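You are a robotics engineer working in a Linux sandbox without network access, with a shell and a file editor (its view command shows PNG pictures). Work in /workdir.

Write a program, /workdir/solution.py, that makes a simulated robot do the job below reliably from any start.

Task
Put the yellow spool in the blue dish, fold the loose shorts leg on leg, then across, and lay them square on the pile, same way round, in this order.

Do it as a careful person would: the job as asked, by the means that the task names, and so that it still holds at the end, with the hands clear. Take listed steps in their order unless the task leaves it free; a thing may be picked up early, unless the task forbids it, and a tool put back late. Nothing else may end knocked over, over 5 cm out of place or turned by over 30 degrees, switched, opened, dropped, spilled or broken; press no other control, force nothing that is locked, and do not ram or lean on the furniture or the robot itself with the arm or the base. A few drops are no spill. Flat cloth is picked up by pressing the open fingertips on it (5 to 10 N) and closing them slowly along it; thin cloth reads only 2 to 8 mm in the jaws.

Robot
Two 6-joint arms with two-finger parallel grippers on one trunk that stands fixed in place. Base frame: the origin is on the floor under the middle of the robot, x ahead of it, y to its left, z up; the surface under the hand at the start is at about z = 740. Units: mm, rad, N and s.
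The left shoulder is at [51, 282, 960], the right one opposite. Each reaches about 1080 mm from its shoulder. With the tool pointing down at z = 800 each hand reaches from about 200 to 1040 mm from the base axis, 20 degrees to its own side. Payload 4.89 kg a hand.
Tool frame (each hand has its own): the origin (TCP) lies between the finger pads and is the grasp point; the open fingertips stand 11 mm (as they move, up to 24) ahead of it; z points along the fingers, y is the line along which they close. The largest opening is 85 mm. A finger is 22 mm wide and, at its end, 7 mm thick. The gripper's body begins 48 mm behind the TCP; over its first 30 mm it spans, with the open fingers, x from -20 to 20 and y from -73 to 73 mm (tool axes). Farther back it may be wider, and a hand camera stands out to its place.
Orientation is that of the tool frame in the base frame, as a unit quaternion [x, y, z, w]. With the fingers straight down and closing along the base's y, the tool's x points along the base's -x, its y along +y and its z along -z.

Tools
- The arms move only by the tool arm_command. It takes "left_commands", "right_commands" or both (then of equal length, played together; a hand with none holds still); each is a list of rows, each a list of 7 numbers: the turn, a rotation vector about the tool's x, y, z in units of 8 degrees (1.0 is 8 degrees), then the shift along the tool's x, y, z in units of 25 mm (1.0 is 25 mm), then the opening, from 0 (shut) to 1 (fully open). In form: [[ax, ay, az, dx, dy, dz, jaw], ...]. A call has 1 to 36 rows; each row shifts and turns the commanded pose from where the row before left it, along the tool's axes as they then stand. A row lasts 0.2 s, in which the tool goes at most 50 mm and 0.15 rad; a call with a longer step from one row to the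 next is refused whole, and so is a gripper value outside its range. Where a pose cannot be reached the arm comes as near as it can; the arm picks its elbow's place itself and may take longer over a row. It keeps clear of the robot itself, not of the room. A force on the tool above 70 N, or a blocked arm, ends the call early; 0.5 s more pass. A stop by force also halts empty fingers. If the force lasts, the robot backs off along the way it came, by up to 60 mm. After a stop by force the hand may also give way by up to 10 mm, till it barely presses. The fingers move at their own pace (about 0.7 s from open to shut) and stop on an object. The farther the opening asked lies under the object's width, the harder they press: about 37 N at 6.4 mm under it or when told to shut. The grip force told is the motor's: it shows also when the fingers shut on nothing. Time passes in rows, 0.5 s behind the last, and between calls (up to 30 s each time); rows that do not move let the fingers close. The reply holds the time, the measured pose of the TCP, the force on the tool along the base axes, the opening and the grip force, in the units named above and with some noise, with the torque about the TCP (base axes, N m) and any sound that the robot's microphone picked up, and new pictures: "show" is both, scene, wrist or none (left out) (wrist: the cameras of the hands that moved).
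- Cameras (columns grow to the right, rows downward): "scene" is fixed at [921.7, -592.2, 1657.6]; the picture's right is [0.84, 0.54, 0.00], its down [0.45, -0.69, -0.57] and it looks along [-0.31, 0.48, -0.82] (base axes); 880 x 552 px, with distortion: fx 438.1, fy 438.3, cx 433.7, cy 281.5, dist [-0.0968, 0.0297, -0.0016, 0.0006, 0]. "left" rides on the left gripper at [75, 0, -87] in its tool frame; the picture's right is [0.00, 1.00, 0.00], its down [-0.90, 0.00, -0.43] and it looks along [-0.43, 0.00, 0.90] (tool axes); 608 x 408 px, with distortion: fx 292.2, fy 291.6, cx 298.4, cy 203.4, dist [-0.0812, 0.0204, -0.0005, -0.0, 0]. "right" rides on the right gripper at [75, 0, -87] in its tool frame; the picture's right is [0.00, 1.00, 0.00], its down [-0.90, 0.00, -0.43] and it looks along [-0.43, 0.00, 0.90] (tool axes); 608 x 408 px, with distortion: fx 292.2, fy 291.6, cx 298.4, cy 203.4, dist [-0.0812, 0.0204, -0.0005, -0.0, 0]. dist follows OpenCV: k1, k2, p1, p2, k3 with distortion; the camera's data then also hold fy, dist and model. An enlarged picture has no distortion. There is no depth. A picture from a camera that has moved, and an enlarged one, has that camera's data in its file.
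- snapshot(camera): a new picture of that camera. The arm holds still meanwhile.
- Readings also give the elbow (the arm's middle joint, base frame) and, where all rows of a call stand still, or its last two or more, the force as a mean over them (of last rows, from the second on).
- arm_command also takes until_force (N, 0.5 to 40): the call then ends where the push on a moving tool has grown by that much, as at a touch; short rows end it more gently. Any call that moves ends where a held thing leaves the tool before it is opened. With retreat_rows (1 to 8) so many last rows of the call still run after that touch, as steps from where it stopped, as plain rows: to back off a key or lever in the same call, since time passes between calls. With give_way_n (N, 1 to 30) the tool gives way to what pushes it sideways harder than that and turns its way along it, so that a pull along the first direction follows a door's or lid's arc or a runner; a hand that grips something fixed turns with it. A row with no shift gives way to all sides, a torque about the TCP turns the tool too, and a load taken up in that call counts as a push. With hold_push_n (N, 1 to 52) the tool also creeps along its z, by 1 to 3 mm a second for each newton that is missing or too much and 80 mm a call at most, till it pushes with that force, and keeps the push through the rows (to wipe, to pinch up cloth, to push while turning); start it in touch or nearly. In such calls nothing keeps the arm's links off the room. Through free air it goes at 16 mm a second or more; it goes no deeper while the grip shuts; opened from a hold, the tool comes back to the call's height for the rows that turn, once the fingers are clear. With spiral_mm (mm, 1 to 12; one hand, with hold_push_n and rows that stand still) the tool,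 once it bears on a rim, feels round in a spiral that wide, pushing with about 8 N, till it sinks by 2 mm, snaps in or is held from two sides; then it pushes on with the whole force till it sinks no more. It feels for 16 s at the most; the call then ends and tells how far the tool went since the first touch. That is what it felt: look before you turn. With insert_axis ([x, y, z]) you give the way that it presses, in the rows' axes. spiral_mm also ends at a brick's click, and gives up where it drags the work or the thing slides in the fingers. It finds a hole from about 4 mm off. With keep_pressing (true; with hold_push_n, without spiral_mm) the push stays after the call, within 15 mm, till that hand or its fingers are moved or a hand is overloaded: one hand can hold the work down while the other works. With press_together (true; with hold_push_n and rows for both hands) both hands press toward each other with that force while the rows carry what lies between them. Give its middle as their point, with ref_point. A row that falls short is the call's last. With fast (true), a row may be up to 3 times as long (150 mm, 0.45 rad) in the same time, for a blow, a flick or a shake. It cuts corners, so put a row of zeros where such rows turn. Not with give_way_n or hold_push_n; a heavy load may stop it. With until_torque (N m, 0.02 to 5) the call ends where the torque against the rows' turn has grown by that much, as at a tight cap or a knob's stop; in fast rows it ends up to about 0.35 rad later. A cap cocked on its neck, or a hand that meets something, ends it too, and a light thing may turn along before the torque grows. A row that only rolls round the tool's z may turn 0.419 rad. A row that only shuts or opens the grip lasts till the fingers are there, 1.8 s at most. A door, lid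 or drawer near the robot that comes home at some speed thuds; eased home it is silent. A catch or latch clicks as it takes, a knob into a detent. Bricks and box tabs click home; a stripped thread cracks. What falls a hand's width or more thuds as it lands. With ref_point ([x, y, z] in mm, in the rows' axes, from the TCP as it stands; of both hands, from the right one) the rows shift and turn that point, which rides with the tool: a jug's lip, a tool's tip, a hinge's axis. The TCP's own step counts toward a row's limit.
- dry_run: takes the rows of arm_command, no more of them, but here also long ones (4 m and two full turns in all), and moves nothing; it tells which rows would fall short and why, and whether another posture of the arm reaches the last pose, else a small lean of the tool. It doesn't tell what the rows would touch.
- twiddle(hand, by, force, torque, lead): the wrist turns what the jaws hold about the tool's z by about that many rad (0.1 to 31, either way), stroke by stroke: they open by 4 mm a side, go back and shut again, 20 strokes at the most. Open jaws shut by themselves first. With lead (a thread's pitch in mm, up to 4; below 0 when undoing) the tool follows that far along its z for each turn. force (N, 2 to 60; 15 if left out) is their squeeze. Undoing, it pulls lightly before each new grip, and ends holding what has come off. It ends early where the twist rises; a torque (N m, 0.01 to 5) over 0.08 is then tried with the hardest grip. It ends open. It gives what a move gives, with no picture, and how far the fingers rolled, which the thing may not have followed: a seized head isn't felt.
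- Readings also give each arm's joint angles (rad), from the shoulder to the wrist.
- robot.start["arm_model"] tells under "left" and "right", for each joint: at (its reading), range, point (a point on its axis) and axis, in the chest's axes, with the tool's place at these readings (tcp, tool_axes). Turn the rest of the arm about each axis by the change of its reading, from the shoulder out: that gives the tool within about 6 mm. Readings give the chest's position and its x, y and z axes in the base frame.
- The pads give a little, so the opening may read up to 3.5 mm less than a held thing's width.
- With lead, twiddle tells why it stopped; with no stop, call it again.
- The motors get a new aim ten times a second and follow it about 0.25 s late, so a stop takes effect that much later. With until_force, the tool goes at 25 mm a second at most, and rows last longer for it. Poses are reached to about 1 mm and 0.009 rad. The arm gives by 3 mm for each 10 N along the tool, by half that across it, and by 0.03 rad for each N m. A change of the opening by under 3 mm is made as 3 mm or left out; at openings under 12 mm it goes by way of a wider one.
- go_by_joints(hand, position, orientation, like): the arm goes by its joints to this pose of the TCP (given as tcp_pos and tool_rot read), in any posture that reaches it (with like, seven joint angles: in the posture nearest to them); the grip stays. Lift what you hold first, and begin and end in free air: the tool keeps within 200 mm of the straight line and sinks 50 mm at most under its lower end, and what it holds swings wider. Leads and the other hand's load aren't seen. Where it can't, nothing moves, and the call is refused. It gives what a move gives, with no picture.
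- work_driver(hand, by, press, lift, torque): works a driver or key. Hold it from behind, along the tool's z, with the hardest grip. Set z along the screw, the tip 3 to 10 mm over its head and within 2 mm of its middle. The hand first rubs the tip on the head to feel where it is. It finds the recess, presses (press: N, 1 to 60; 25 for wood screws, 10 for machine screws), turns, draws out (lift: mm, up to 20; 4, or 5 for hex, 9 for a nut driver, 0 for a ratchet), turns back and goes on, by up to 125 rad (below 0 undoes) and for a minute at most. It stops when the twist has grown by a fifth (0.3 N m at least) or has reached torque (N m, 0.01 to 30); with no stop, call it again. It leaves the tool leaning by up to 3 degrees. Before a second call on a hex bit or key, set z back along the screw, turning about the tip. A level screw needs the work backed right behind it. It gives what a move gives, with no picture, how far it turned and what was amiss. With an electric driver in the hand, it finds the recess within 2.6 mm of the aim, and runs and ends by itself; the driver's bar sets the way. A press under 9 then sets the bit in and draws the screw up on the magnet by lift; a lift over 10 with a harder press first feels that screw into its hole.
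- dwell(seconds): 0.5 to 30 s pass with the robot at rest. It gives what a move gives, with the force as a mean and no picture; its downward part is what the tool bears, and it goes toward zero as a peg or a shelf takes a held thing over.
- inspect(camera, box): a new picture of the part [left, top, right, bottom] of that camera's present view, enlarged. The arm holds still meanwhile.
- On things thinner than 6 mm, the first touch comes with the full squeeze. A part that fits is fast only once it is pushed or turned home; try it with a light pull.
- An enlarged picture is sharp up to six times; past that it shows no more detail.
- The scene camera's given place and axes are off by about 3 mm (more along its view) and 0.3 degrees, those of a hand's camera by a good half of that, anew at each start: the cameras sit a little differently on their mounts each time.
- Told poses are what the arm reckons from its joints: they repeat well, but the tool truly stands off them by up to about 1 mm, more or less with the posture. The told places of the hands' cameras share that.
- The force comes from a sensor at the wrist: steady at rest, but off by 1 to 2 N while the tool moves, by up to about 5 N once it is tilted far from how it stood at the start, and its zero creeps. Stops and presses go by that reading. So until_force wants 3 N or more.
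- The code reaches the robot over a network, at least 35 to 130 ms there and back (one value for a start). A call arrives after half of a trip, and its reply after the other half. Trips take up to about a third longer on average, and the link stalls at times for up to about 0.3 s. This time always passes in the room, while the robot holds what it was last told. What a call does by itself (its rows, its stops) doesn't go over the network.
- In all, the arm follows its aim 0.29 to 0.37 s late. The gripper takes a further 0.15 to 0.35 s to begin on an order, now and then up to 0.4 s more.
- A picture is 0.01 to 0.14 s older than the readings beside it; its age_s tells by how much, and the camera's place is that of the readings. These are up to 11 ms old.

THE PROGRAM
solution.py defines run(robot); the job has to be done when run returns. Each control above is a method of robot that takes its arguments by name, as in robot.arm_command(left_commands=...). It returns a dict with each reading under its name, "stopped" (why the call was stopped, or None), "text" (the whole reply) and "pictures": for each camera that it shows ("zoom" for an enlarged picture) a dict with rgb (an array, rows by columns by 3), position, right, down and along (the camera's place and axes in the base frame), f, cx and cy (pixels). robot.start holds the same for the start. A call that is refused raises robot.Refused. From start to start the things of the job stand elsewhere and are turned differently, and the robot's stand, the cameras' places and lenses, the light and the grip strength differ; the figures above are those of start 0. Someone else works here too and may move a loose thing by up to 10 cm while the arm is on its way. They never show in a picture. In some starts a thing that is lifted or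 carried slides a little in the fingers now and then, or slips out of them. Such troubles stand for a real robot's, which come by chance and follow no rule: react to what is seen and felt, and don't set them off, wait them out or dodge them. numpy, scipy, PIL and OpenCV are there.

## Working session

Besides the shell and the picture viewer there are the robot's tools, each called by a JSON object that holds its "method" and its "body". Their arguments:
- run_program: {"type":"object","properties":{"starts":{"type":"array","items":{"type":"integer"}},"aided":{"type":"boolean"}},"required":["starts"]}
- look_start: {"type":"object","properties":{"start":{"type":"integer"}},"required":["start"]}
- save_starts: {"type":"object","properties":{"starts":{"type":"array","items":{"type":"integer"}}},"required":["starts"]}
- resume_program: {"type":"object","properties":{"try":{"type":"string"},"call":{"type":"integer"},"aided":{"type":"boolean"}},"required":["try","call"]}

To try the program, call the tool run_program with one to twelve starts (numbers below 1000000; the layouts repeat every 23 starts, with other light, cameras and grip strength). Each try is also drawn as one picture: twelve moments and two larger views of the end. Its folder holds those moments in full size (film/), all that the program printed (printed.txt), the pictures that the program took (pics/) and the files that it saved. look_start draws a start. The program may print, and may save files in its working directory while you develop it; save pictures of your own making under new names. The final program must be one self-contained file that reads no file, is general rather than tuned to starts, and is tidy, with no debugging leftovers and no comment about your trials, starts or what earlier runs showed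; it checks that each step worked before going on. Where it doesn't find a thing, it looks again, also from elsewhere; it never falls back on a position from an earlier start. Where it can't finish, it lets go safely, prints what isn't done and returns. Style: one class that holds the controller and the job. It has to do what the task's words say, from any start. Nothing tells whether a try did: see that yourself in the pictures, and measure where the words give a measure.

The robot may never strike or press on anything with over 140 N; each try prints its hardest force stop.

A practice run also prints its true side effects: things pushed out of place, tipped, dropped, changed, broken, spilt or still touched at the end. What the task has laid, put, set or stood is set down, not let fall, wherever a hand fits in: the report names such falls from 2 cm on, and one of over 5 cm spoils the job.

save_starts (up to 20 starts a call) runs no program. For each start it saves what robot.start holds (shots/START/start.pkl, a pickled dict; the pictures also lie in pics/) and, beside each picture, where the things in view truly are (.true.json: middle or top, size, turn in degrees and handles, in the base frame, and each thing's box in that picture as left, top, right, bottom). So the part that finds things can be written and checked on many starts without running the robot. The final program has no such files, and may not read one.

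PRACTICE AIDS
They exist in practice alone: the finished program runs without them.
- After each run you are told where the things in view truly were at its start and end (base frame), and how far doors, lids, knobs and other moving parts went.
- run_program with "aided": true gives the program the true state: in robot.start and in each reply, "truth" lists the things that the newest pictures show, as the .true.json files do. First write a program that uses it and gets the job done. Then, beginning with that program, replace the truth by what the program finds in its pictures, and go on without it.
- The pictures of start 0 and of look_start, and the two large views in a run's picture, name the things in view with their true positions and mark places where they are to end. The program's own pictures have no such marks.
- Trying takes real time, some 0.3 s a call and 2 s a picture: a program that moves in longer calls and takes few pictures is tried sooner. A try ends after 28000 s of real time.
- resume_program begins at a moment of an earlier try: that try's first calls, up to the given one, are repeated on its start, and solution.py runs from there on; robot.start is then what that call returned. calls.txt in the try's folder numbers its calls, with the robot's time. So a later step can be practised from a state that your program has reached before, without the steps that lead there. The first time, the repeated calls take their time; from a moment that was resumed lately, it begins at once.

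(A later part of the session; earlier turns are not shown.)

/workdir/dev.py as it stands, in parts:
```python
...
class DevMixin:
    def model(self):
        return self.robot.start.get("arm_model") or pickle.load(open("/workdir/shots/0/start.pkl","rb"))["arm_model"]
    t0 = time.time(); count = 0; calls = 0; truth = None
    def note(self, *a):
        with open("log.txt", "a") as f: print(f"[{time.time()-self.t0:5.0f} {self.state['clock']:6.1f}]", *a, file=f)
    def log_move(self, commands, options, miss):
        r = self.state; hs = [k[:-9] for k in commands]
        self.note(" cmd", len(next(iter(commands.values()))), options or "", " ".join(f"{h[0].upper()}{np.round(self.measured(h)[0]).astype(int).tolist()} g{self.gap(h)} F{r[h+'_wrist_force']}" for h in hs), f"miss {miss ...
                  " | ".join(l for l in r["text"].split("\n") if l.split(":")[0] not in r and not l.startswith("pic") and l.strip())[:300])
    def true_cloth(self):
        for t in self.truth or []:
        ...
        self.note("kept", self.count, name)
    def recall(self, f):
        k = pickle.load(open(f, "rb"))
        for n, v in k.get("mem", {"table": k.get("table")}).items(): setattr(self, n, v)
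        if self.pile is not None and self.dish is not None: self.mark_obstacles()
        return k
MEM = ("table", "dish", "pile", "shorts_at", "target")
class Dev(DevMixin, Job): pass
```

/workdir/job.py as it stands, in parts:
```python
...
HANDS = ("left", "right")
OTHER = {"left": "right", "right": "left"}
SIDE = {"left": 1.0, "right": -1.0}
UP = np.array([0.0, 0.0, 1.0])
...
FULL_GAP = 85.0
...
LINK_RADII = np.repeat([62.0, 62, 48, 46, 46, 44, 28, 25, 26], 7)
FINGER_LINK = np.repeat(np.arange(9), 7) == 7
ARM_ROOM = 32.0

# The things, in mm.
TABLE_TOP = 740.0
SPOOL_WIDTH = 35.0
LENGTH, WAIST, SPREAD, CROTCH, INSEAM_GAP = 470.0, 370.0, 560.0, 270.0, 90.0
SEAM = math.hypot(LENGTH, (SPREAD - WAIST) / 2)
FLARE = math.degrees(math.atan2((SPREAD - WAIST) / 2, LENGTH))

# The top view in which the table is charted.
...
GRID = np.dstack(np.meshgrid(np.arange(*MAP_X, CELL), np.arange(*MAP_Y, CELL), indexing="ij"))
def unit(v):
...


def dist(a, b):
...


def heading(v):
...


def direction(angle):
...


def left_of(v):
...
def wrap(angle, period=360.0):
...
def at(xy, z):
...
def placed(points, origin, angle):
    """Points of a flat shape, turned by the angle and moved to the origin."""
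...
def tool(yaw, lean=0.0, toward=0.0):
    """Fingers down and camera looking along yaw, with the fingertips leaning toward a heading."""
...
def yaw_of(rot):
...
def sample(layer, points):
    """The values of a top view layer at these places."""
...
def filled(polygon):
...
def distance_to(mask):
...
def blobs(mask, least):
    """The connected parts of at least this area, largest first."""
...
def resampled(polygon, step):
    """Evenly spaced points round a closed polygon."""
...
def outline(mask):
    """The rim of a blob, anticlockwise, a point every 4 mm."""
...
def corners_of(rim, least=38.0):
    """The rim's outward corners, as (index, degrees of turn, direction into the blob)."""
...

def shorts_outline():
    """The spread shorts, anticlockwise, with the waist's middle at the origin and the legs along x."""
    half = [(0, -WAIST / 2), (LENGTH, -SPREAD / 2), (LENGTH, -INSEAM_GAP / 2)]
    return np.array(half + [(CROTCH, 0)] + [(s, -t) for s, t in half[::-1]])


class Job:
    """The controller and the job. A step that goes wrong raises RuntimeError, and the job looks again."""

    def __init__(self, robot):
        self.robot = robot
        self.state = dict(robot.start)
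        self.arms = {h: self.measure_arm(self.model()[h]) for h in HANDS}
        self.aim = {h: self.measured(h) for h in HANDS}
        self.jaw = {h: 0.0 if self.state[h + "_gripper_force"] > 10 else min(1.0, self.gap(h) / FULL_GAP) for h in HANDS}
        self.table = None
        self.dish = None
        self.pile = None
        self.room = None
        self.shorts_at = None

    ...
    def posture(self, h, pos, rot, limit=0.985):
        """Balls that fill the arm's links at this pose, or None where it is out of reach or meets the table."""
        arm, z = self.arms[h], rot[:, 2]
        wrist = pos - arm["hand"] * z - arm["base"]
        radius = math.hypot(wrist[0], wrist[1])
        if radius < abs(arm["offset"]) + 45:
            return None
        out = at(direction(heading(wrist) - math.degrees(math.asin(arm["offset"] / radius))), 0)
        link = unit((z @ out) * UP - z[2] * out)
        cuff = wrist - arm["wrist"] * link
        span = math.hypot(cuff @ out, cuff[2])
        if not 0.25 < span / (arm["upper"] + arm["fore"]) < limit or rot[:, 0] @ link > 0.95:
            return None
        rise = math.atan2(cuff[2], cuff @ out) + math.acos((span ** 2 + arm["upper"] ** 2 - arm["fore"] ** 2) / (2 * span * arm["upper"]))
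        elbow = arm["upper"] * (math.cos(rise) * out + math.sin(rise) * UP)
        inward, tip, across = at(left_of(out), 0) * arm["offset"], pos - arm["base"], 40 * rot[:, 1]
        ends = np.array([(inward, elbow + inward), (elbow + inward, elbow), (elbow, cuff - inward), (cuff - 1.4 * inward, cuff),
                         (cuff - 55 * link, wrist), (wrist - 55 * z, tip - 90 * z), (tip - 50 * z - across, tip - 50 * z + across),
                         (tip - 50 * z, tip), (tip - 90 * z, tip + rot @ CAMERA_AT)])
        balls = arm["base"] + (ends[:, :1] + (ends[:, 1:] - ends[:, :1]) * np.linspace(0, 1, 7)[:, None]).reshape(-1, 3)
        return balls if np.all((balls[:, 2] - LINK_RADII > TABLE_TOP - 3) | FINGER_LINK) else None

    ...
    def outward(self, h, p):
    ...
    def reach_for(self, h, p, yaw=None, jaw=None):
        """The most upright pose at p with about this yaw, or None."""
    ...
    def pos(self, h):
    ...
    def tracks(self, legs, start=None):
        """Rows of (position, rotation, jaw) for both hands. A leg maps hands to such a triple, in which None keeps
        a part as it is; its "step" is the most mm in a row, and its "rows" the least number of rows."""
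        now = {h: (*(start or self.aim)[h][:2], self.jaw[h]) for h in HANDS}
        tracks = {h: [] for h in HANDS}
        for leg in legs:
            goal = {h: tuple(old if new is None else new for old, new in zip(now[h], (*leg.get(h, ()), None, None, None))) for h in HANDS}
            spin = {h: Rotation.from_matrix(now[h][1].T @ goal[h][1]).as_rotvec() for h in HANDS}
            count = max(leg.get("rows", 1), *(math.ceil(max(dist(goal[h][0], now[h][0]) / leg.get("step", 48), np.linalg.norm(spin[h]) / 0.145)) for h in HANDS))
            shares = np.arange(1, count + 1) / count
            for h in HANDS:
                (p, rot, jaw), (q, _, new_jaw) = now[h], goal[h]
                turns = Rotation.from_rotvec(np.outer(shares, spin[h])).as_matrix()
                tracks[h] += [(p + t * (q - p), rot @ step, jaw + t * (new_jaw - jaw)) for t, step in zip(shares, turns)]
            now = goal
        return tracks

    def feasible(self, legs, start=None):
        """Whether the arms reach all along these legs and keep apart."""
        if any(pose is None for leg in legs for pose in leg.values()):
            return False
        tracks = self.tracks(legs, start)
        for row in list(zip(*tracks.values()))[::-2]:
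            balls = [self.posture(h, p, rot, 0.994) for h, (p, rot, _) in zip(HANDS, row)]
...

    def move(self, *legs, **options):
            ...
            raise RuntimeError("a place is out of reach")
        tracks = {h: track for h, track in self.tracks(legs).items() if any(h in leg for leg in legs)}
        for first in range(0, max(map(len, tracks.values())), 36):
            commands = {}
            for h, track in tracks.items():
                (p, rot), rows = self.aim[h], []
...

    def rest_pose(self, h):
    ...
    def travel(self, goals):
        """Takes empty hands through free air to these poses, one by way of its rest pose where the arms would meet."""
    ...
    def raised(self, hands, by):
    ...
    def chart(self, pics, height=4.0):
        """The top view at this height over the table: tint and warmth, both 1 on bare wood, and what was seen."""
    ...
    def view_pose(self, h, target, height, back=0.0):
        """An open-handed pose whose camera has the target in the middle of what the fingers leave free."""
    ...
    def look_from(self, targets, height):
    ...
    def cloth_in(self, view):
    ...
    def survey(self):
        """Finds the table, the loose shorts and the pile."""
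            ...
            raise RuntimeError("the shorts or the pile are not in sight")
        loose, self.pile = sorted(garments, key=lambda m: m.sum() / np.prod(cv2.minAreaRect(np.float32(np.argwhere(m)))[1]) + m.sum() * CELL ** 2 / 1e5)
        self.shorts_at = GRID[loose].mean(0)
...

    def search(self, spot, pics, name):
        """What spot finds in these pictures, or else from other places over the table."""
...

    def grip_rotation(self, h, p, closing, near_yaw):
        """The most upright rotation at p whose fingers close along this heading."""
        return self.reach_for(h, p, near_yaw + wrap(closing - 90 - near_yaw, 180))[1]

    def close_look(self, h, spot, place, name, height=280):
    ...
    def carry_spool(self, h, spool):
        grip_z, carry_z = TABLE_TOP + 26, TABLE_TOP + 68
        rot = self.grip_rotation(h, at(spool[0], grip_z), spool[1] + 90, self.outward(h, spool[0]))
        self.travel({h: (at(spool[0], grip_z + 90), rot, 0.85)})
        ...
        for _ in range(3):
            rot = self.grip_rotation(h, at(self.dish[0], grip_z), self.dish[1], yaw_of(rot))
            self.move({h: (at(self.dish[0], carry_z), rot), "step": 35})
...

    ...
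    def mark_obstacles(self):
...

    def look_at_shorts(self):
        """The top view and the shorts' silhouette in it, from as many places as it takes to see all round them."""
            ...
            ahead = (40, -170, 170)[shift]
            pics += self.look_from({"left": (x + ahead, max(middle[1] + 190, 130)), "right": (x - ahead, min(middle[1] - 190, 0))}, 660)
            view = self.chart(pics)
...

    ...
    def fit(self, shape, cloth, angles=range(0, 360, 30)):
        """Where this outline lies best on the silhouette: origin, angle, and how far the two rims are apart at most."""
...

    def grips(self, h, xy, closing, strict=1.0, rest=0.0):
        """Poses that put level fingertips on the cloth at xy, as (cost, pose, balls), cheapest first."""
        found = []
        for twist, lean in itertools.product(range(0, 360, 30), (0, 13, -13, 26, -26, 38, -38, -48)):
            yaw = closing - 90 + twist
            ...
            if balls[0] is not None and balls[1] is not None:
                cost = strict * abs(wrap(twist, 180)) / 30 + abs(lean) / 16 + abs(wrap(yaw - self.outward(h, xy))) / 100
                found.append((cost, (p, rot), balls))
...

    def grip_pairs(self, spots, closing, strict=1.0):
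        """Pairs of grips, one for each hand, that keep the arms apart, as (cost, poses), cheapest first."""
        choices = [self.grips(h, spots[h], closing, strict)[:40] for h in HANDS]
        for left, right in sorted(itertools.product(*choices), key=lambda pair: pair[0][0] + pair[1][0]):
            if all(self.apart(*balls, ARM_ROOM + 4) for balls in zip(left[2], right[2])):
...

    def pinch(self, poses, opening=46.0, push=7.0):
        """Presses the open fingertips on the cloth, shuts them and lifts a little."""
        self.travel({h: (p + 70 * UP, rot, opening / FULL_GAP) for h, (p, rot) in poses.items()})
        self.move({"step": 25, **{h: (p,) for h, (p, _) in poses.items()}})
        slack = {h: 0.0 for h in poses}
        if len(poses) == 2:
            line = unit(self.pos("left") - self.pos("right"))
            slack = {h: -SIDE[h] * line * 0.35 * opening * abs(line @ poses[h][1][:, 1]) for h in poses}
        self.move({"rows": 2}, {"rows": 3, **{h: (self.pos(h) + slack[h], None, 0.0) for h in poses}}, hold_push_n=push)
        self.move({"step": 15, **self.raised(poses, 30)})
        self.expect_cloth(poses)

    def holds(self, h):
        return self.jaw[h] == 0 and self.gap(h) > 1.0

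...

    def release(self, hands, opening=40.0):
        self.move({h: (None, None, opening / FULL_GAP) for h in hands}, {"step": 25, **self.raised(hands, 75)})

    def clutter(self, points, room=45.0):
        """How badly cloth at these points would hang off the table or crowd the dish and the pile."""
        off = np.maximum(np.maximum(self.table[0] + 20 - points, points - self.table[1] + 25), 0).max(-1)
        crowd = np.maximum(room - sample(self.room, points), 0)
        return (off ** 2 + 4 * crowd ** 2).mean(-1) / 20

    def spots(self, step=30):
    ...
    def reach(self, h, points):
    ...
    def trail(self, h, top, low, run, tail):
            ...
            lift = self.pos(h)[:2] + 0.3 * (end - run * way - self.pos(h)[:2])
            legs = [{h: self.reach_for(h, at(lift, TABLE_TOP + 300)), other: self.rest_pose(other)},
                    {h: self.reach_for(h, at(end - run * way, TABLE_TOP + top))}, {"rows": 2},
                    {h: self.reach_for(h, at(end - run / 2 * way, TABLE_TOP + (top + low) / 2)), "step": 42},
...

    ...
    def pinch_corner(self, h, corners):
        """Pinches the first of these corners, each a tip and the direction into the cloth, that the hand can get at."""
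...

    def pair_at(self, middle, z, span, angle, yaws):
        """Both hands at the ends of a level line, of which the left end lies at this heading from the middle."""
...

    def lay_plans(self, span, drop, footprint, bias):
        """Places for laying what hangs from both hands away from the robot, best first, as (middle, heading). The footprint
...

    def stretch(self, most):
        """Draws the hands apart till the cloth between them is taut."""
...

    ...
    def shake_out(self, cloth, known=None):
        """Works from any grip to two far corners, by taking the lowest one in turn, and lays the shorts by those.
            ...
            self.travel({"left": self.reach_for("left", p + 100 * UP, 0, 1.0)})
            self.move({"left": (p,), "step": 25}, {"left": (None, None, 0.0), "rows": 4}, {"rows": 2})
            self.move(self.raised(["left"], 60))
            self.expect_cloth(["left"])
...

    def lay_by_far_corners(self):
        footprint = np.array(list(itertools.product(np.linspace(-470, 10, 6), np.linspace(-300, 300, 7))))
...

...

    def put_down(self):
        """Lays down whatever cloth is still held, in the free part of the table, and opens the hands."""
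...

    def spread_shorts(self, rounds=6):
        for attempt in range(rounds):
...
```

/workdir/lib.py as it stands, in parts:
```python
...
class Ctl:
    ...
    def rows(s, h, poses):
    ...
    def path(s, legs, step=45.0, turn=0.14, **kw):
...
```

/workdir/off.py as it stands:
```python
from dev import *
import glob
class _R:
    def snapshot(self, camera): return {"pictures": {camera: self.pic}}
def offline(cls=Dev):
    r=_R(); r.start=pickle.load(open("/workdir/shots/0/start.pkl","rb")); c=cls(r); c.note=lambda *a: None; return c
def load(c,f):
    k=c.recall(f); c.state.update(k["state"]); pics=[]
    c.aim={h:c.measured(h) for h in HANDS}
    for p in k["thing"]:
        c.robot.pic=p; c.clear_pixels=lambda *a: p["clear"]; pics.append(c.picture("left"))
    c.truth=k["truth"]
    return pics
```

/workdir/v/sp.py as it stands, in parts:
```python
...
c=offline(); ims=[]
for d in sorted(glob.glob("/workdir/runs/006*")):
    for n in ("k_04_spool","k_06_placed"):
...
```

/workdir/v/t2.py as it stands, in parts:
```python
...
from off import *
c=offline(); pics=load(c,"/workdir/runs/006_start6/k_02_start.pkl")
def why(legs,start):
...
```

View /workdir/v/s.jpg

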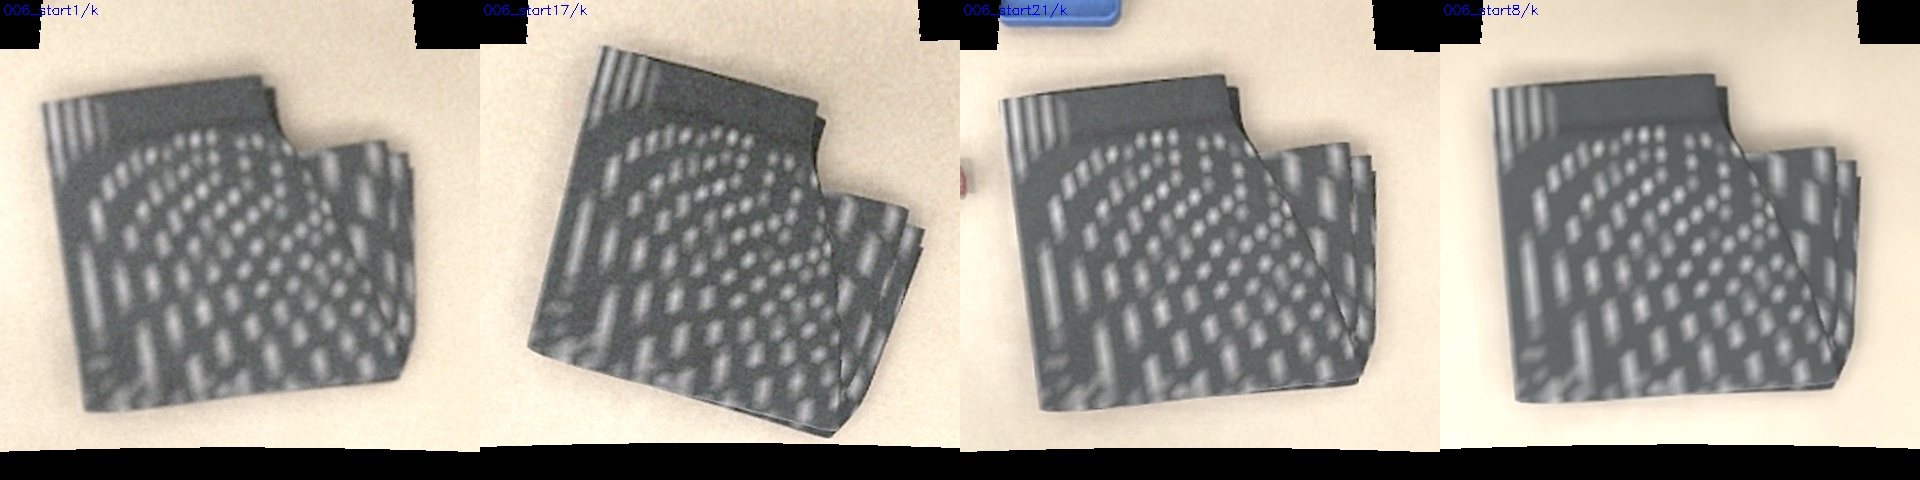

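```bash
cd /workdir; python3 - <<'EOF'
s=open("job.py").read()
def rep(a,b,n=1):
    global s
    assert s.count(a)>=1,(a)
    s=s.replace(a,b) if n==0 else s.replace(a,b,n)
rep('''LENGTH, WAIST, SPREAD, CROTCH, INSEAM_GAP = 470.0, 370.0, 560.0, 270.0, 90.0
SEAM = math.hypot(LENGTH, (SPREAD - WAIST) / 2)
FLARE = math.degrees(math.atan2((SPREAD - WAIST) / 2, LENGTH))
''','''PILE_HEIGHT = 32.0
# Outlines of the shorts with the waist's middle at the origin and the legs along x: one outer seam,
# the spread pair, the pair folded leg on leg. Last the folded pair, from the corner where both folds meet.
OUTER_SEAM = np.array([(0, 178), (48, 182), (100, 205), (160, 232), (220, 248), (280, 256), (295, 268), (380, 274), (462, 276)], float)
HALVED = np.vstack([(0, 0), (278, 0), (300, 17), (462, 47), OUTER_SEAM[::-1]])
SPREAD = np.vstack([HALVED[:1:-1] * (1, -1), HALVED[1:]])
FOLDED = np.array([(0, 0), (0, -255), (30, -268), (200, -276), (200, -187), (214, -182), (262, -178), (262, 0)], float)
LENGTH, WAIST, CROSS_FOLD = 462.0, 356.0, 262.0
SEAM = float(np.linalg.norm(OUTER_SEAM[-1] - OUTER_SEAM[0]))
''')
a=s.index("def shorts_outline"); b=s.index("class Job:"); s=s[:a]+s[b:]
rep('''        self.table = None
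        self.dish = None
''','''        self.table = None
        self.wall = math.inf
        self.target = None
        self.dish = None
''')
rep('''        return balls if np.all((balls[:, 2] - LINK_RADII > TABLE_TOP - 3) | FINGER_LINK) else None''',
'''        free = ((balls[:, 2] - LINK_RADII > TABLE_TOP - 3) | FINGER_LINK) & (balls[:, 0] + LINK_RADII < self.wall)
        return balls if free.all() else None''')
rep("is out of reach or meets the table.","is out of reach or meets the table or the wall.")
rep('''        loose, self.pile = sorted(''','''        self.wall = self.table[1, 0] - 15
        loose, self.pile = sorted(''')
rep('''its "step" is the most mm in a row, and its "rows" the least number of rows."""''','''its "step" is the most mm in a row, and its "rows" the least number of rows."""''')
rep('''            count = max(leg.get("rows", 1), *(math.ceil(max(dist(goal[h][0], now[h][0]) / leg.get("step", 48), np.linalg.norm(spin[h]) / 0.145)) for h in HANDS))
''','''            step = leg.get("step", STEP)
            needs = [(dist(goal[h][0], now[h][0]) / step, np.linalg.norm(spin[h]) / (0.145 * max(1, step / STEP))) for h in HANDS]
            count = max(leg.get("rows", 1), math.ceil(np.max(needs)))
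''')
rep("ARM_ROOM = 32.0\n","ARM_ROOM = 32.0\nSTEP, BRISK = 48.0, 80.0\n")
rep('''        tracks = {h: track for h, track in self.tracks(legs).items() if any(h in leg for leg in legs)}
''','''        tracks = {h: track for h, track in self.tracks(legs).items() if any(h in leg for leg in legs)}
        if any(leg.get("step", STEP) > STEP for leg in legs):
            options["fast"] = True
''')
rep('''        for row in list(zip(*tracks.values()))[::-2]:''','''        for row in list(zip(*tracks.values()))[::-1]:''')
rep('''    def grip_rotation(self, h, p, closing, near_yaw):
        """The most upright rotation at p whose fingers close along this heading."""
        return self.reach_for(h, p, near_yaw + wrap(closing - 90 - near_yaw, 180))[1]
''','''    def grip_rotation(self, h, p, closing):
        """The most upright rotation at p whose fingers close along this heading."""
        out = self.outward(h, p)
        pose = self.reach_for(h, p, out + wrap(closing - 90 - out, 180))
        if pose is None:
            raise RuntimeError("a place is out of reach")
        return pose[1]
''')
rep(", spool[1] + 90, self.outward(h, spool[0]))",", spool[1] + 90)")
rep(", self.dish[1], yaw_of(rot))",", self.dish[1])")
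rep('''    def look_at_shorts(self):''','''    def look_at_shorts(self, height=660, apart=190):''')
rep('''max(middle[1] + 190, 130)), "right": (x - ahead, min(middle[1] - 190, 0))}, 660)''','''max(middle[1] + apart, 130)), "right": (x - ahead, min(middle[1] - apart, 0))}, height)''')
rep('''    def grips(self, h, xy, closing, strict=1.0, rest=0.0):''','''    def grips(self, h, xy, closing, strict=None, rest=0.0):''')
rep('''as (cost, pose, balls), cheapest first."""''','''as (cost, pose, balls), cheapest first.
        They close along the given heading, or along any other at a cost of strict for each 30 degrees."""''')
rep("itertools.product(range(0, 360, 30), (0, 13","itertools.product(range(0, 360, 30 if strict else 180), (0, 13")
rep("cost = strict * abs(wrap(twist, 180))","cost = (strict or 0) * abs(wrap(twist, 180))")
rep("def grip_pairs(self, spots, closing, strict=1.0):","def grip_pairs(self, spots, closing, strict=None):")
a=s.index("    def pinch(self"); b=s.index("    def holds(")
s=s[:a]+'''    def pinch(self, poses, opening=46.0, push=7.0):
        """Presses the open fingertips on the cloth, shuts them and lifts a little. Two hands give each other slack."""
        self.travel({h: (p + 70 * UP, rot, opening / FULL_GAP) for h, (p, rot) in poses.items()})
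        self.move({"step": 25, **{h: (p,) for h, (p, _) in poses.items()}})
        slack = {h: 0.0 for h in poses}
        if len(poses) == 2:
            line = unit(self.pos("left") - self.pos("right"))
            slack = {h: -SIDE[h] * line * 0.35 * opening * abs(line @ poses[h][1][:, 1]) for h in poses}
        self.move({"rows": 2}, {"rows": 3, **{h: (self.pos(h) + slack[h] + 0.2 * poses[h][1][:, 0], None, 0.0) for h in poses}}, hold_push_n=push)
        self.move({"step": 15, **self.raised(poses, 30)})
        self.expect_cloth(poses)

'''+s[b:]
a=s.index("    def release(self"); b=s.index("    def clutter(")
s=s[:a]+'''    def release(self, hands, opening=40.0):
        """Opens the hands and draws them back along the fingers."""
        self.move({h: (None, None, opening / FULL_GAP) for h in hands},
                  {"step": 20, **{h: (self.pos(h) - 40 * self.aim[h][1][:, 2],) for h in hands}}, self.raised_from(hands, 40, 45))

    def raised_from(self, hands, back, by):
        return {h: (self.pos(h) - back * self.aim[h][1][:, 2] + by * UP,) for h in hands}

'''+s[b:]
rep('''            legs = [{h: self.reach_for(h, at(lift, TABLE_TOP + 300)), other: self.rest_pose(other)},
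                    {h: self.reach_for(h, at(end - run * way, TABLE_TOP + top))}, {"rows": 2},''','''            legs = [{h: self.reach_for(h, at(lift, TABLE_TOP + 300)), other: self.rest_pose(other), "step": BRISK},
                    {h: self.reach_for(h, at(end - run * way, TABLE_TOP + top)), "step": BRISK}, {"rows": 2},''')
a=s.index("    def pair_at("); b=s.index("    def stretch(")
s=s[:a]+'''    def lay_plans(self, span, run, footprint, bias):
        """Places for laying what hangs from both hands, best first, as (the hands' last middle, the garment's heading).
        The hands come over the run, which is below zero toward the robot; the footprint is given from their middle."""
        plans, ends = [], self.spots(25)
        for angle in range(-30, 31, 5):
            ahead = direction(angle)
            cost = self.clutter(ends[:, None] + placed(footprint, (0, 0), angle)) + bias(ends, angle)
            for h in HANDS:
                last = ends + SIDE[h] * span / 2 * left_of(ahead)
                first = last - run * ahead
                cost += (np.maximum(self.reach(h, last) - 900, 0) / 60) ** 2 + 100 * (self.reach(h, last) > 1030)
                cost += (np.maximum(self.reach(h, first) - 950, 0) / 30) ** 2 + (np.maximum(first[:, 0] - self.wall + 70, 0) / 30) ** 2
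                cost += 100 * ((last[:, 0] > self.wall - 70) | (last[:, 0] < 290)) + (np.maximum(290 - first[:, 0], 0) / 30) ** 2
            plans += [(cost[i], ends[i], angle) for i in np.argsort(cost)[:6]]
        return [plan[1:] for plan in sorted(plans, key=lambda plan: plan[0])]

    def lay_legs(self, poses, end, angle, span, run, drop, lean=0.0):
        """The legs that lift the cloth from these grips till it hangs, and those that lay it down to end here,
        with the fingertips leaning back over it."""
        (left, _), (right, _) = poses["left"], poses["right"]
        line, held, ahead = heading(left - right), dist(left, right), direction(angle)
        swing, middle = wrap(angle + 90 - line), (left + right)[:2] / 2
        start, sway = end - run * ahead, abs(ahead[1]) * span / 2
        start = start + (np.clip(start[0], 295 + sway, min(self.wall - 60, 1020) - sway) - start[0]) * ahead

        def pair(place, height, width, share=1.0, lean=0.0):
            leg = {}
            for h in HANDS:
                p, yaw = at(place + SIDE[h] * width / 2 * direction(line + share * swing), TABLE_TOP + height), yaw_of(poses[h][1]) + share * swing
                leg[h] = (p, tool(yaw, lean, heading(start - end))) if lean else self.reach_for(h, p, yaw)
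            return leg

        low = max(left[2], right[2]) - TABLE_TOP
        lift = [{"step": BRISK, **pair(middle + share * (start - middle), low + rise * (drop + 30 - low), min(held, span), share)}
                for share, rise in ((0.3, 0.25), (0.65, 0.65), (1.0, 1.0))]
        down = [{"step": 38, **pair(start + share * (end - start), height, span, 1.0, lean * share)}
                for share, height in ((0.5, 0.47 * drop + 20), (0.93, 50 + lean / 5), (1.0, 28 + lean / 5))]
        return lift + [{"rows": 2}], down

'''+s[b:]
rep('''{"left": (None, None, 0.0), "rows": 4}, {"rows": 2})
            self.move(self.raised(["left"], 60))''','''{"left": (None, None, 0.0)})
            self.move({"step": 30, **self.raised(["left"], 60)})''')
a=s.index("    def lay_by_far_corners"); b=s.index("    def put_down(")
s=s[:a]+'''    def lay(self, end, angle, span, run, drop, taut):
        """Lifts what both hands hold, draws it taut, to the given width at most, and lays it down."""
        self.move(*self.lay_legs(self.aim, end, angle, span, run, drop)[0])
        span = min(self.stretch(taut) - 8, taut - 90 if run < 0 else taut)
        self.note("lay", end, angle, "span", span)  #DEV
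        self.move(*self.lay_legs(self.aim, end, angle, span, run, drop)[1])
        self.shorts_at = end - 0.4 * run * direction(angle)
        return span

    def far_corner_lay(self, poses):
        """Where to lay the shorts by two far corners, toward the robot, from these grips; None if the arms can't."""
        footprint = np.array(list(itertools.product(np.linspace(-10, 450, 6), np.linspace(-290, 290, 7))))
        for end, angle in self.lay_plans(580, -560, footprint, lambda ends, angle: ((ends[:, 1] - 80) / 80) ** 2 + (angle / 12) ** 2)[:15]:
            if self.feasible(sum(self.lay_legs(poses, end, angle, 580, -560, 480), []), poses):
                return end, angle
        return None

    def lay_by_far_corners(self):
        plan = self.far_corner_lay(self.aim)
        if plan is None:
            raise RuntimeError("no room to lay the shorts")
        self.lay(*plan, 580, -560, 480, 680)
        self.release(HANDS)

    def lay_by_hems(self, cloth, hems):
        """Lifts the shorts by the corners nearest to these two places and lays them out, which shows the waist."""
        rim, options = outline(cloth), []
        tips = [min(corners_of(rim), key=lambda corner: dist(rim[corner[0]], hem)) for hem in hems]
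        for pair in (tips, tips[::-1]):
            choices = [self.grips(h, rim[i] + 22 * inward, heading(inward) + 90, 0.5)[:20] for h, (i, _, inward) in zip(HANDS, pair)]
            swing = abs(wrap(heading(rim[pair[0][0]] - rim[pair[1][0]]) - 90))
            options += [(cost + swing / 30, poses) for cost, poses in itertools.islice(self.pairs(*choices), 6)]
        for _, poses in sorted(options, key=lambda option: option[0]):
            if self.far_corner_lay(poses):
                self.pinch(poses)
                self.lay_by_far_corners()
                return True
        return False

    def lay_by_waist(self, cloth, ends):
        """Lifts the shorts by the waist's corners, if they lie on the robot's side of it, and lays them out for folding."""
        along = unit(ends[1] - ends[0])
        if along[1] < 0.3:
            return False
        inside, spots = distance_to(~cloth), {}
        for h, end in zip(HANDS, ends[::-1]):
            wish = end - SIDE[h] * 20 * along + 14 * left_of(along)
            near = GRID[(inside >= 13) & (np.abs(GRID - wish).max(2) < 70)]
            spots[h] = near[np.linalg.norm(near - wish, axis=1).argmin()]
        footprint = placed(resampled(SPREAD, 50), (15, 0), 180)
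        plans = self.lay_plans(290, 540, footprint, lambda ends, angle: ((ends[:, 1] - 100) / 150) ** 2 + (angle / 15) ** 2
                               + (np.maximum(ends[:, 0] - 800, 0) / 70) ** 2)
        foldable = (plan for plan in plans if all(self.halving(plan[0] + shift, plan[1] + 180) for shift in ((35, 15), (-5, -15))))
        for end, angle in itertools.islice(foldable, 4):
            for _, poses in itertools.islice(self.grip_pairs(spots, heading(along), 1.0), 5):
                if self.feasible(sum(self.lay_legs(poses, end, angle, 280, 540, 470), []), poses):
                    self.pinch(poses)
                    self.lay(end, angle, 275, 540, 470, 345)
                    line = unit(self.pos("left") - self.pos("right"))
                    self.move({"rows": 3, **{h: (self.pos(h) + SIDE[h] * 18 * line, None, 46 / FULL_GAP) for h in HANDS}}, {"rows": 3})
                    self.move({"step": 25, **self.raised(HANDS, 75)})
                    return True
        return False

'''+s[b:]
rep('''        choices = [self.grips(h, spots[h], closing, strict)[:40] for h in HANDS]
        for left, right in sorted(itertools.product(*choices), key''','''        return self.pairs(*(self.grips(h, spots[h], closing, strict)[:30] for h in HANDS))

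    def pairs(self, *choices):
        for left, right in sorted(itertools.product(*choices), key''')
a=s.index("    def spread_shorts")
s=s[:a]+'''    def spread_once(self, view, cloth, after_waist):
        """One move toward flat shorts. Returns whether it was the lay by the waist."""
        edges = self.edges(view, cloth)
        origin, angle, misfit = self.fit(SPREAD, cloth)
        waists = [edge["ends"] for edge in edges if edge["kind"] == "waist"]
        hems = [edge["ends"][0 if edge["hem_first"] else 1] for edge in edges if edge["kind"] == "seam"]
        self.note("edges", [(e["kind"], round(e["score"], 2), np.round(e["ends"]).tolist(), e["info"]) for e in edges])  #DEV
        if waists and not after_waist and self.lay_by_waist(cloth, waists[0]):
            return True
        if misfit < 90:
            hems = placed(OUTER_SEAM[-1] * [(1, 1), (1, -1)], origin, angle)
        elif hems:
            rim = outline(cloth)
            hems = [hems[0], rim[np.linalg.norm(rim - hems[0], axis=1).argmax()]]
        if len(hems) < 2 or not self.lay_by_hems(cloth, hems):
            self.shake_out(cloth)
        return False

    # ---------------------------------------------------------------- folding

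    @staticmethod
    def width_at(cloth, origin, angle, s):
        """The outermost places of the cloth on the line across the garment at this distance from its origin."""
        line = placed([(s, t) for t in np.arange(-330, 330, 1.0)], origin, angle)
        return line[sample(cloth, line)][[0, -1]]

    def halving(self, origin, angle, cloth=None):
        """The grips and legs that lay one leg on the other for shorts spread like this, or None if the arms can't."""
        across, ways = left_of(direction(angle)), []
        for s in (30.0, LENGTH - 32):
            half = np.interp(s, *OUTER_SEAM.T)
            edge, goal = placed([(s, -half), (s, half)], origin, angle) if cloth is None else self.width_at(cloth, origin, angle, s)
            ways.append((edge + self.P["inset"] * across, goal - self.P["short"] * across))
        for order in (ways, ways[::-1]):
            ways_of = dict(zip(HANDS, order))
            landings = {h: self.grips(h, ways_of[h][1], heading(across), rest=self.P["land"]) for h in HANDS}
            for _, poses in itertools.islice(self.grip_pairs({h: ways_of[h][0] for h in HANDS}, heading(across)), 10):
                fitting = [[grip for grip in landings[h] if grip[1][1][:, 1] @ poses[h][1][:, 1] > 0] for h in HANDS]
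                for _, ends in itertools.islice(self.pairs(*fitting), 2):
                    legs = [{"step": 32, **{h: self.on_arc(poses[h], ends[h], share, rise) for h in HANDS}}
                            for share, rise in ((0.08, 0.4), (0.25, 0.8), (0.5, 1.0), (0.75, 0.75), (0.93, 0.28), (1.0, 0.0))]
                    if self.feasible(legs, poses):
                        return poses, legs
        return None

    def on_arc(self, start, end, share, rise):
        spin = Rotation.from_matrix(start[1].T @ end[1]).as_rotvec()
        return (start[0] + share * (end[0] - start[0]) + rise * self.P["arc"] * dist(start[0], end[0]) * UP,
                start[1] @ Rotation.from_rotvec(share * spin).as_matrix())

    def fold_leg_on_leg(self, plan, origin, angle):
        poses, legs = plan
        across = at(left_of(direction(angle)), 0)
        self.note("halving", {h: (np.round(p), round(yaw_of(r)), round(math.degrees(math.acos(-r[2, 2])))) for h, (p, r) in poses.items()})  #DEV
        self.pinch(poses, self.P["open"])
        self.peek("pinched")  #DEV
        self.move(*legs, {"rows": 1})
        self.peek("carried")  #DEV
        self.expect_cloth(HANDS)
        self.move({"rows": 3, **{h: (self.pos(h) + 12 * across, None, 30 / FULL_GAP) for h in HANDS}}, {"rows": 2},
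                  {"step": 12, **{h: (self.pos(h) + self.P["wipe"] * across,) for h in HANDS}})
        self.move({"step": 25, **self.raised(HANDS, 70)})
        self.shorts_at = placed((230, 120), origin, angle)

    def fold_across(self, cloth, origin, angle):
        """Lifts the halved shorts on the fold's line, so that both ends hang, and lays them with the waist on top."""
        across = left_of(direction(angle))
        ends = self.width_at(cloth, origin, angle, self.P["fold"])
        spots = {"left": ends[0] + 28 * across, "right": ends[1] - 34 * across}
        span = dist(*spots.values())
        footprint = resampled(FOLDED, 50) + (0, 125)
        for end, heading_ in self.lay_plans(span, -330, footprint, lambda ends, angle: (np.linalg.norm(ends - (520, 0), axis=1) / 120) ** 2 + (angle / 15) ** 2)[:8]:
            for _, poses in itertools.islice(self.grip_pairs(spots, angle), 6):
                if self.feasible(sum(self.lay_legs(poses, end, heading_, span, -330, 290, 32), []), poses):
                    self.note("across", end, heading_, {h: (np.round(p), round(yaw_of(r)), round(math.degrees(math.acos(-r[2, 2])))) for h, (p, r) in poses.items()})  #DEV
                    self.pinch(poses, self.P["open2"])
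                    lift, down = self.lay_legs(self.aim, end, heading_, span, -330, 290, 32)
                    self.move(*lift)
                    self.peek("hung")  #DEV
                    self.move(*down)
                    self.expect_cloth(HANDS)
                    self.release(HANDS, max(map(self.gap, HANDS)) + 18)
                    self.shorts_at = end + 130 * direction(heading_)
                    return
        raise RuntimeError("no room to fold across")

    def measure_pile(self):
        pics = self.look_from({"right": GRID[self.pile].mean(0)}, 500)
        view = self.chart(pics, PILE_HEIGHT)
        pile = max(blobs(self.cloth_in(view), 15000), key=lambda part: (part & self.pile).sum())
        self.target = self.fit(FOLDED, pile)[:2]
        self.keep("pile", pics); self.show("pile", view, pile, lines=[placed(FOLDED, *self.target)])  #DEV

    def lay_on_pile(self, cloth, origin, angle):
        """Takes the folded shorts by the middle of the cross fold, lets them hang and lays them on the pile."""
        h, middle = "right", -125.0
        ahead = direction(angle)
        line = placed([(u, middle) for u in np.arange(-60, 100, 1.0)], origin, angle)
        spot = line[sample(cloth, line)][0] + self.P["inset3"] * ahead
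        goal, final = placed((self.P["place"], middle), *self.target), direction(self.target[1])
        top = TABLE_TOP + PILE_HEIGHT
        self.travel({"left": self.rest_pose("left")})
        for _, (p, rot), _ in self.grips(h, spot, angle, rest=8):
            yaw = yaw_of(rot) + wrap(self.target[1] - angle)
            start = self.reach_for(h, at(goal + 310 * final, top + 285), yaw)
            legs = [{h: (at(spot + 60 * ahead, TABLE_TOP + 170), rot), "step": 35}, {h: (at(spot + 130 * ahead, top + 320),), "step": 35},
                    {h: start, "step": 35}, {"rows": 3}]
            down = [{h: (at(goal + u * final, top + height), tool(yaw, lean, self.target[1])), "step": 30}
                    for u, height, lean in ((160, 150, 25), (25, 52, 32), (0, 35, 32))]
            if self.feasible(legs + down, {**self.aim, h: (p, rot)}):
                self.note("transfer", np.round(p), round(yaw_of(rot)), goal)  #DEV
                self.pinch({h: (p, rot)}, self.P["open3"])
                self.move(*legs)
                self.peek("hung")  #DEV
                self.move(*down)
                self.expect_cloth([h])
                self.release([h], self.gap(h) + 18)
                return
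        raise RuntimeError("the pile is out of reach")

    P = dict(inset=7, short=12, land=12, arc=0.32, open=38, wipe=45, fold=272, open2=55, inset3=10, open3=46, place=0)
'''
open("job.py","w").write(s)
d=open("dev.py").read()
d=d.replace("    def recall(self, f):",'''    def peek(self, name):
        for cam in ("scene",) + tuple(h for h in HANDS if self.jaw[h] == 0):
            r = self.robot.snapshot(camera=cam); self.count += 1
            cv2.imwrite(f"p_{self.count:02d}_{name}_{cam}.jpg", r["pictures"][cam]["rgb"][..., ::-1])
    def recall(self, f):''')
d=d.replace('''        if self.pile is not None and''','''        if self.table is not None: self.wall = self.table[1, 0] - 15
        if self.pile is not None and''')
d=d.replace('''        r = self.state; hs =''','''        if time.time() - self.t0 > self.cap: raise TimeoutError
        r = self.state; hs =''').replace("count = 0;","count = 0; cap = 2600;")
d=d.replace("class Dev(DevMixin, Job): pass",'''class Dev(DevMixin, Job):
    def look_fit(self, shape, **k):
        view, cloth = self.look_at_shorts(**k); f = self.fit(shape, cloth)
        self.note("fit", f, "area", cloth.sum() * 4); self.show("fit", view, cloth, lines=[placed(shape, *f[:2])])
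        return view, cloth, f
    def spread(self, rounds=5):
        after = False
        for i in range(rounds):
            try:
                view, cloth, (o, a, m) = self.look_fit(SPREAD)
                if m < 45:
                    plan = self.halving(o, a, cloth)
                    if plan: return plan, o, a
                    self.note("not foldable")
                after = self.spread_once(view, cloth, after)
            except RuntimeError as e:
                self.note("ERROR", e); after = False; self.put_down()
    def finish(self, stage=0):
        if stage <= 0: self.fold_leg_on_leg(*self.spread())
        if stage <= 1:
            view, cloth, (o, a, m) = self.look_fit(HALVED, height=520); self.fold_across(cloth, o, a)
        view, cloth, (o, a, m) = self.look_fit(FOLDED, height=480); self.lay_on_pile(cloth, o, a)
        pics = self.look_from({"right": GRID[self.pile].mean(0)}, 500); self.keep("end", pics)
        v = self.chart(pics, PILE_HEIGHT + 15); self.show("end", v, lines=[placed(FOLDED, *self.target)])
''')
open("dev.py","w").write(d)
EOF
cat > v/t.py <<'EOF'
import sys; sys.path.insert(0,"/workdir")
from off import *
class F(Dev):
    def move(self,*legs,**o):
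        if not self.feasible(legs): print("   INFEASIBLE move", sys._getframe(1).f_code.co_name, [{h:(np.round(v[0]) if v and v[0] is not None else None) for h,v in l.items() if h in HANDS} for l in legs])
        for h,t in self.tracks(legs).items(): self.aim[h]=t[-1][:2]; self.jaw[h]=t[-1][2]
    def expect_cloth(self,h): pass
    def show(self,*a,**k): pass
    def keep(self,*a,**k): pass
    def peek(self,*a,**k): pass
    def gap(self,h): return 10
    def stretch(self,m): return m-50
    def take_tail(self,h,way): self.pinch_corner(h,[(self.pos(OTHER[h])[:2]-450*way,way)])
    def lay(self,end,angle,*a): self.last=(end,angle); return super().lay(end,angle,*a)
    def up(self): self.travel({x:self.view_pose(x,(650,SIDE[x]*200+100),660) for x in HANDS})
for d in sorted(glob.glob("/workdir/runs/006*")):
    c=offline(F); pics=load(c,d+"/k_02_start.pkl"); c.look_from=lambda *a: pics; t=time.time()
    c.survey(); c.dish=c.search(c.spot_dish,pics,"dish"); c.mark_obstacles()
    if c.table[1,0]-c.table[0,0]<720: c.table[0,0]=200
    tb=c.table; pl=c.pile; sa=c.shorts_at; di=c.dish; pics=load(c,d+"/k_03_pile.pkl"); c.table=tb; c.pile=pl; c.dish=di; c.shorts_at=sa; tr=[x for x in c.truth if x["name"].startswith("folded")][0]; c.measure_pile()
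    print(d[-8:],c.table.tolist(),"pile",placed(c.target[0]-tr["centre"][:2],(0,0),-tr["yaw"]-90),round(wrap(c.target[1]-tr["yaw"]-90),1)); c.note=lambda *a: print("    ",*a) if a[0]!="trail" else None
    m=filled(c.shorts_at+np.array([110*direction(a) for a in range(0,360,30)]))
    try:
        c.shake_out(m); e,a=c.last; c.up()
        m=filled(placed([(0,-310),(400,-178),(400,178),(0,310)],e,a))
        print("     hems", c.lay_by_hems(m,placed([(0,-310),(460,300)],e,a))); e,a=c.last; c.up(); m=filled(placed([(0,-310),(400,-178),(400,178),(0,310)],e,a))
        assert c.lay_by_waist(m,placed([(400,-178),(400,178)],e,a)); e,a=c.last; o=e+15*direction(a); a+=180; c.up()
        c.fold_leg_on_leg(c.halving(o,a,filled(placed(SPREAD,o,a))),o,a); c.up()
        c.fold_across(filled(placed(HALVED,o,a)),o,a); c.up(); o=c.shorts_at+(-130,125)
        c.lay_on_pile(filled(placed(FOLDED,o,0)),o,0)
    except (RuntimeError,AssertionError,TypeError) as e: print("   ERR",repr(e))
    print("  t",round(time.time()-t,1))
EOF
python3 v/t.py 2>&1 | cut -c1-250 | sed 's/array//g'
```

```text
6_start1 [[200.0, -900.0], [954.0, 700.0]] pile [-126.6  149.6] -2.9
   ERR RuntimeError('no room to lay the shorts')
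  t 1.8
_start10 [[254.0, -1154.0], [1004.0, 446.0]] pile [-125.9  149.5] -3.6
   ERR RuntimeError('no room to lay the shorts')
  t 2.0
_start12 [[200.0, -946.0], [952.0, 648.0]] pile [-131.4  141.8] -0.4
   ERR RuntimeError('no room to lay the shorts')
  t 1.6
_start17 [[446.0, -948.0], [1202.0, 646.0]] pile [-126.5  148. ] -3.1
     lay [471.  75.] 0 span 590
     lay [471.  75.] 0 span 590
     hems True
   ERR AssertionError()
  t 2.6
_start19 [[296.0, -946.0], [1052.0, 648.0]] pile [-130.8  143.9] -0.9
     lay [396.  75.] 0 span 590
     lay [396.  75.] 0 span 590
     hems True
     lay [846.  75.] 10 span 287
     halving {'left': (([801., 244., 766.]), 10, 0), 'right': (([395., 269., 768.]), 10, 13)}
     across [521.   0.] 0 {'left': (([598.,   3., 766.]), -80, 0), 'right': (([ 632., -189.,  766.]), -260, 0)}
   ERR RuntimeError('the pile is out of reach')
  t 3.1
6_start2 [[256.0, -996.0], [1006.0, 600.0]] pile [-126.6  150.8] -2.9
   ERR RuntimeError('no room to lay the shorts')
  t 1.7
_start21 [[200.0, -950.0], [954.0, 650.0]] pile [-127.3  147.5] -2.9
   ERR RuntimeError('no room to lay the shorts')
  t 1.6
_start22 [[348.0, -998.0], [1104.0, 598.0]] pile [-129.9  147.3] -1.9
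     lay [423.  75.] 0 span 590
     lay [423.  75.] 0 span 590
     hems True
     lay [848.  50.] 10 span 287
     halving {'left': (([798., 219., 768.]), 10, 13), 'right': (([393., 242., 766.]), 10, 0)}
   INFEASIBLE move fold_leg_on_leg [{'left': ([ 856., -132.,  781.]), 'right': ([ 487., -295.,  778.])}, {}, {'left': ([ 862., -165.,  781.]), 'right': ([ 493., -327.,  778.])}]
   INFEASIBLE move fold_leg_on_leg [{'left': ([ 862., -165.,  851.]), 'right': ([ 493., -327.,  848.])}]
     across [523.   0.] 0 {'left': (([600., -23., 766.]), -80, 0), 'right': (([ 633., -213.,  766.]), -260, 0)}
     transfer [533.   0. 774.] 90 [ 576.8 -643. ]
  t 3.0
6_start3 [[200.0, -900.0], [948.0, 692.0]] pile [-130.7  148.8] -2.9
   ERR RuntimeError('no room to lay the shorts')
  t 1.8
6_start6 [[296.0, -1002.0], [1052.0, 598.0]] pile [-133.4  142.8] -1.1
     lay [396.  75.] 0 span 590
     lay [396.  75.] 0 span 590
     hems True
     lay [846.  75.] 10 span 287
     halving {'left': (([801., 244., 766.]), 10, 0), 'right': (([395., 269., 768.]), 10, 13)}
     across [521.   0.] 0 {'left': (([598.,   3., 766.]), -80, 0), 'right': (([ 632., -189.,  766.]), -260, 0)}
   ERR RuntimeError('the pile is out of reach')
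  t 3.0
6_start7 [[392.0, -1198.0], [1152.0, 404.0]] pile [-132.   149.1] -2.3
     lay [417.  75.] 0 span 590
     lay [417.  75.] 0 span 590
     hems True
     lay [892.  75.] 15 span 287
     halving {'left': (([833., 238., 766.]), 15, 0), 'right': (([426., 229., 768.]), 15, 13)}
   INFEASIBLE move fold_leg_on_leg [{'left': ([ 913., -108.,  781.]), 'right': ([ 562., -298.,  778.])}, {}, {'left': ([ 921., -140.,  781.]), 'right': ([ 571., -330.,  778.])}]
   INFEASIBLE move fold_leg_on_leg [{'left': ([ 921., -140.,  851.]), 'right': ([ 571., -330.,  848.])}]
Traceback (most recent call last):
  File "/workdir/v/t.py", line 29, in <module>
    c.fold_across(filled(placed(HALVED,o,a)),o,a); c.up(); o=c.shorts_at+(-130,125)
    ~~~~~~~~~~~~~^^^^^^^^^^^^^^^^^^^^^^^^^^^^^^^^
  File "/workdir/job.py", line 975, in fold_across
    self.note("across", end, heading_, {h: (np.round(p), round(yaw_of(r)), round(math.degrees(math.acos(-r[2, 2])))) for h, (p, r) in poses.items()})  #DEV
                                                                                              ~~~~~~~~~^^^^^^^^^^
ValueError: math domain error
```

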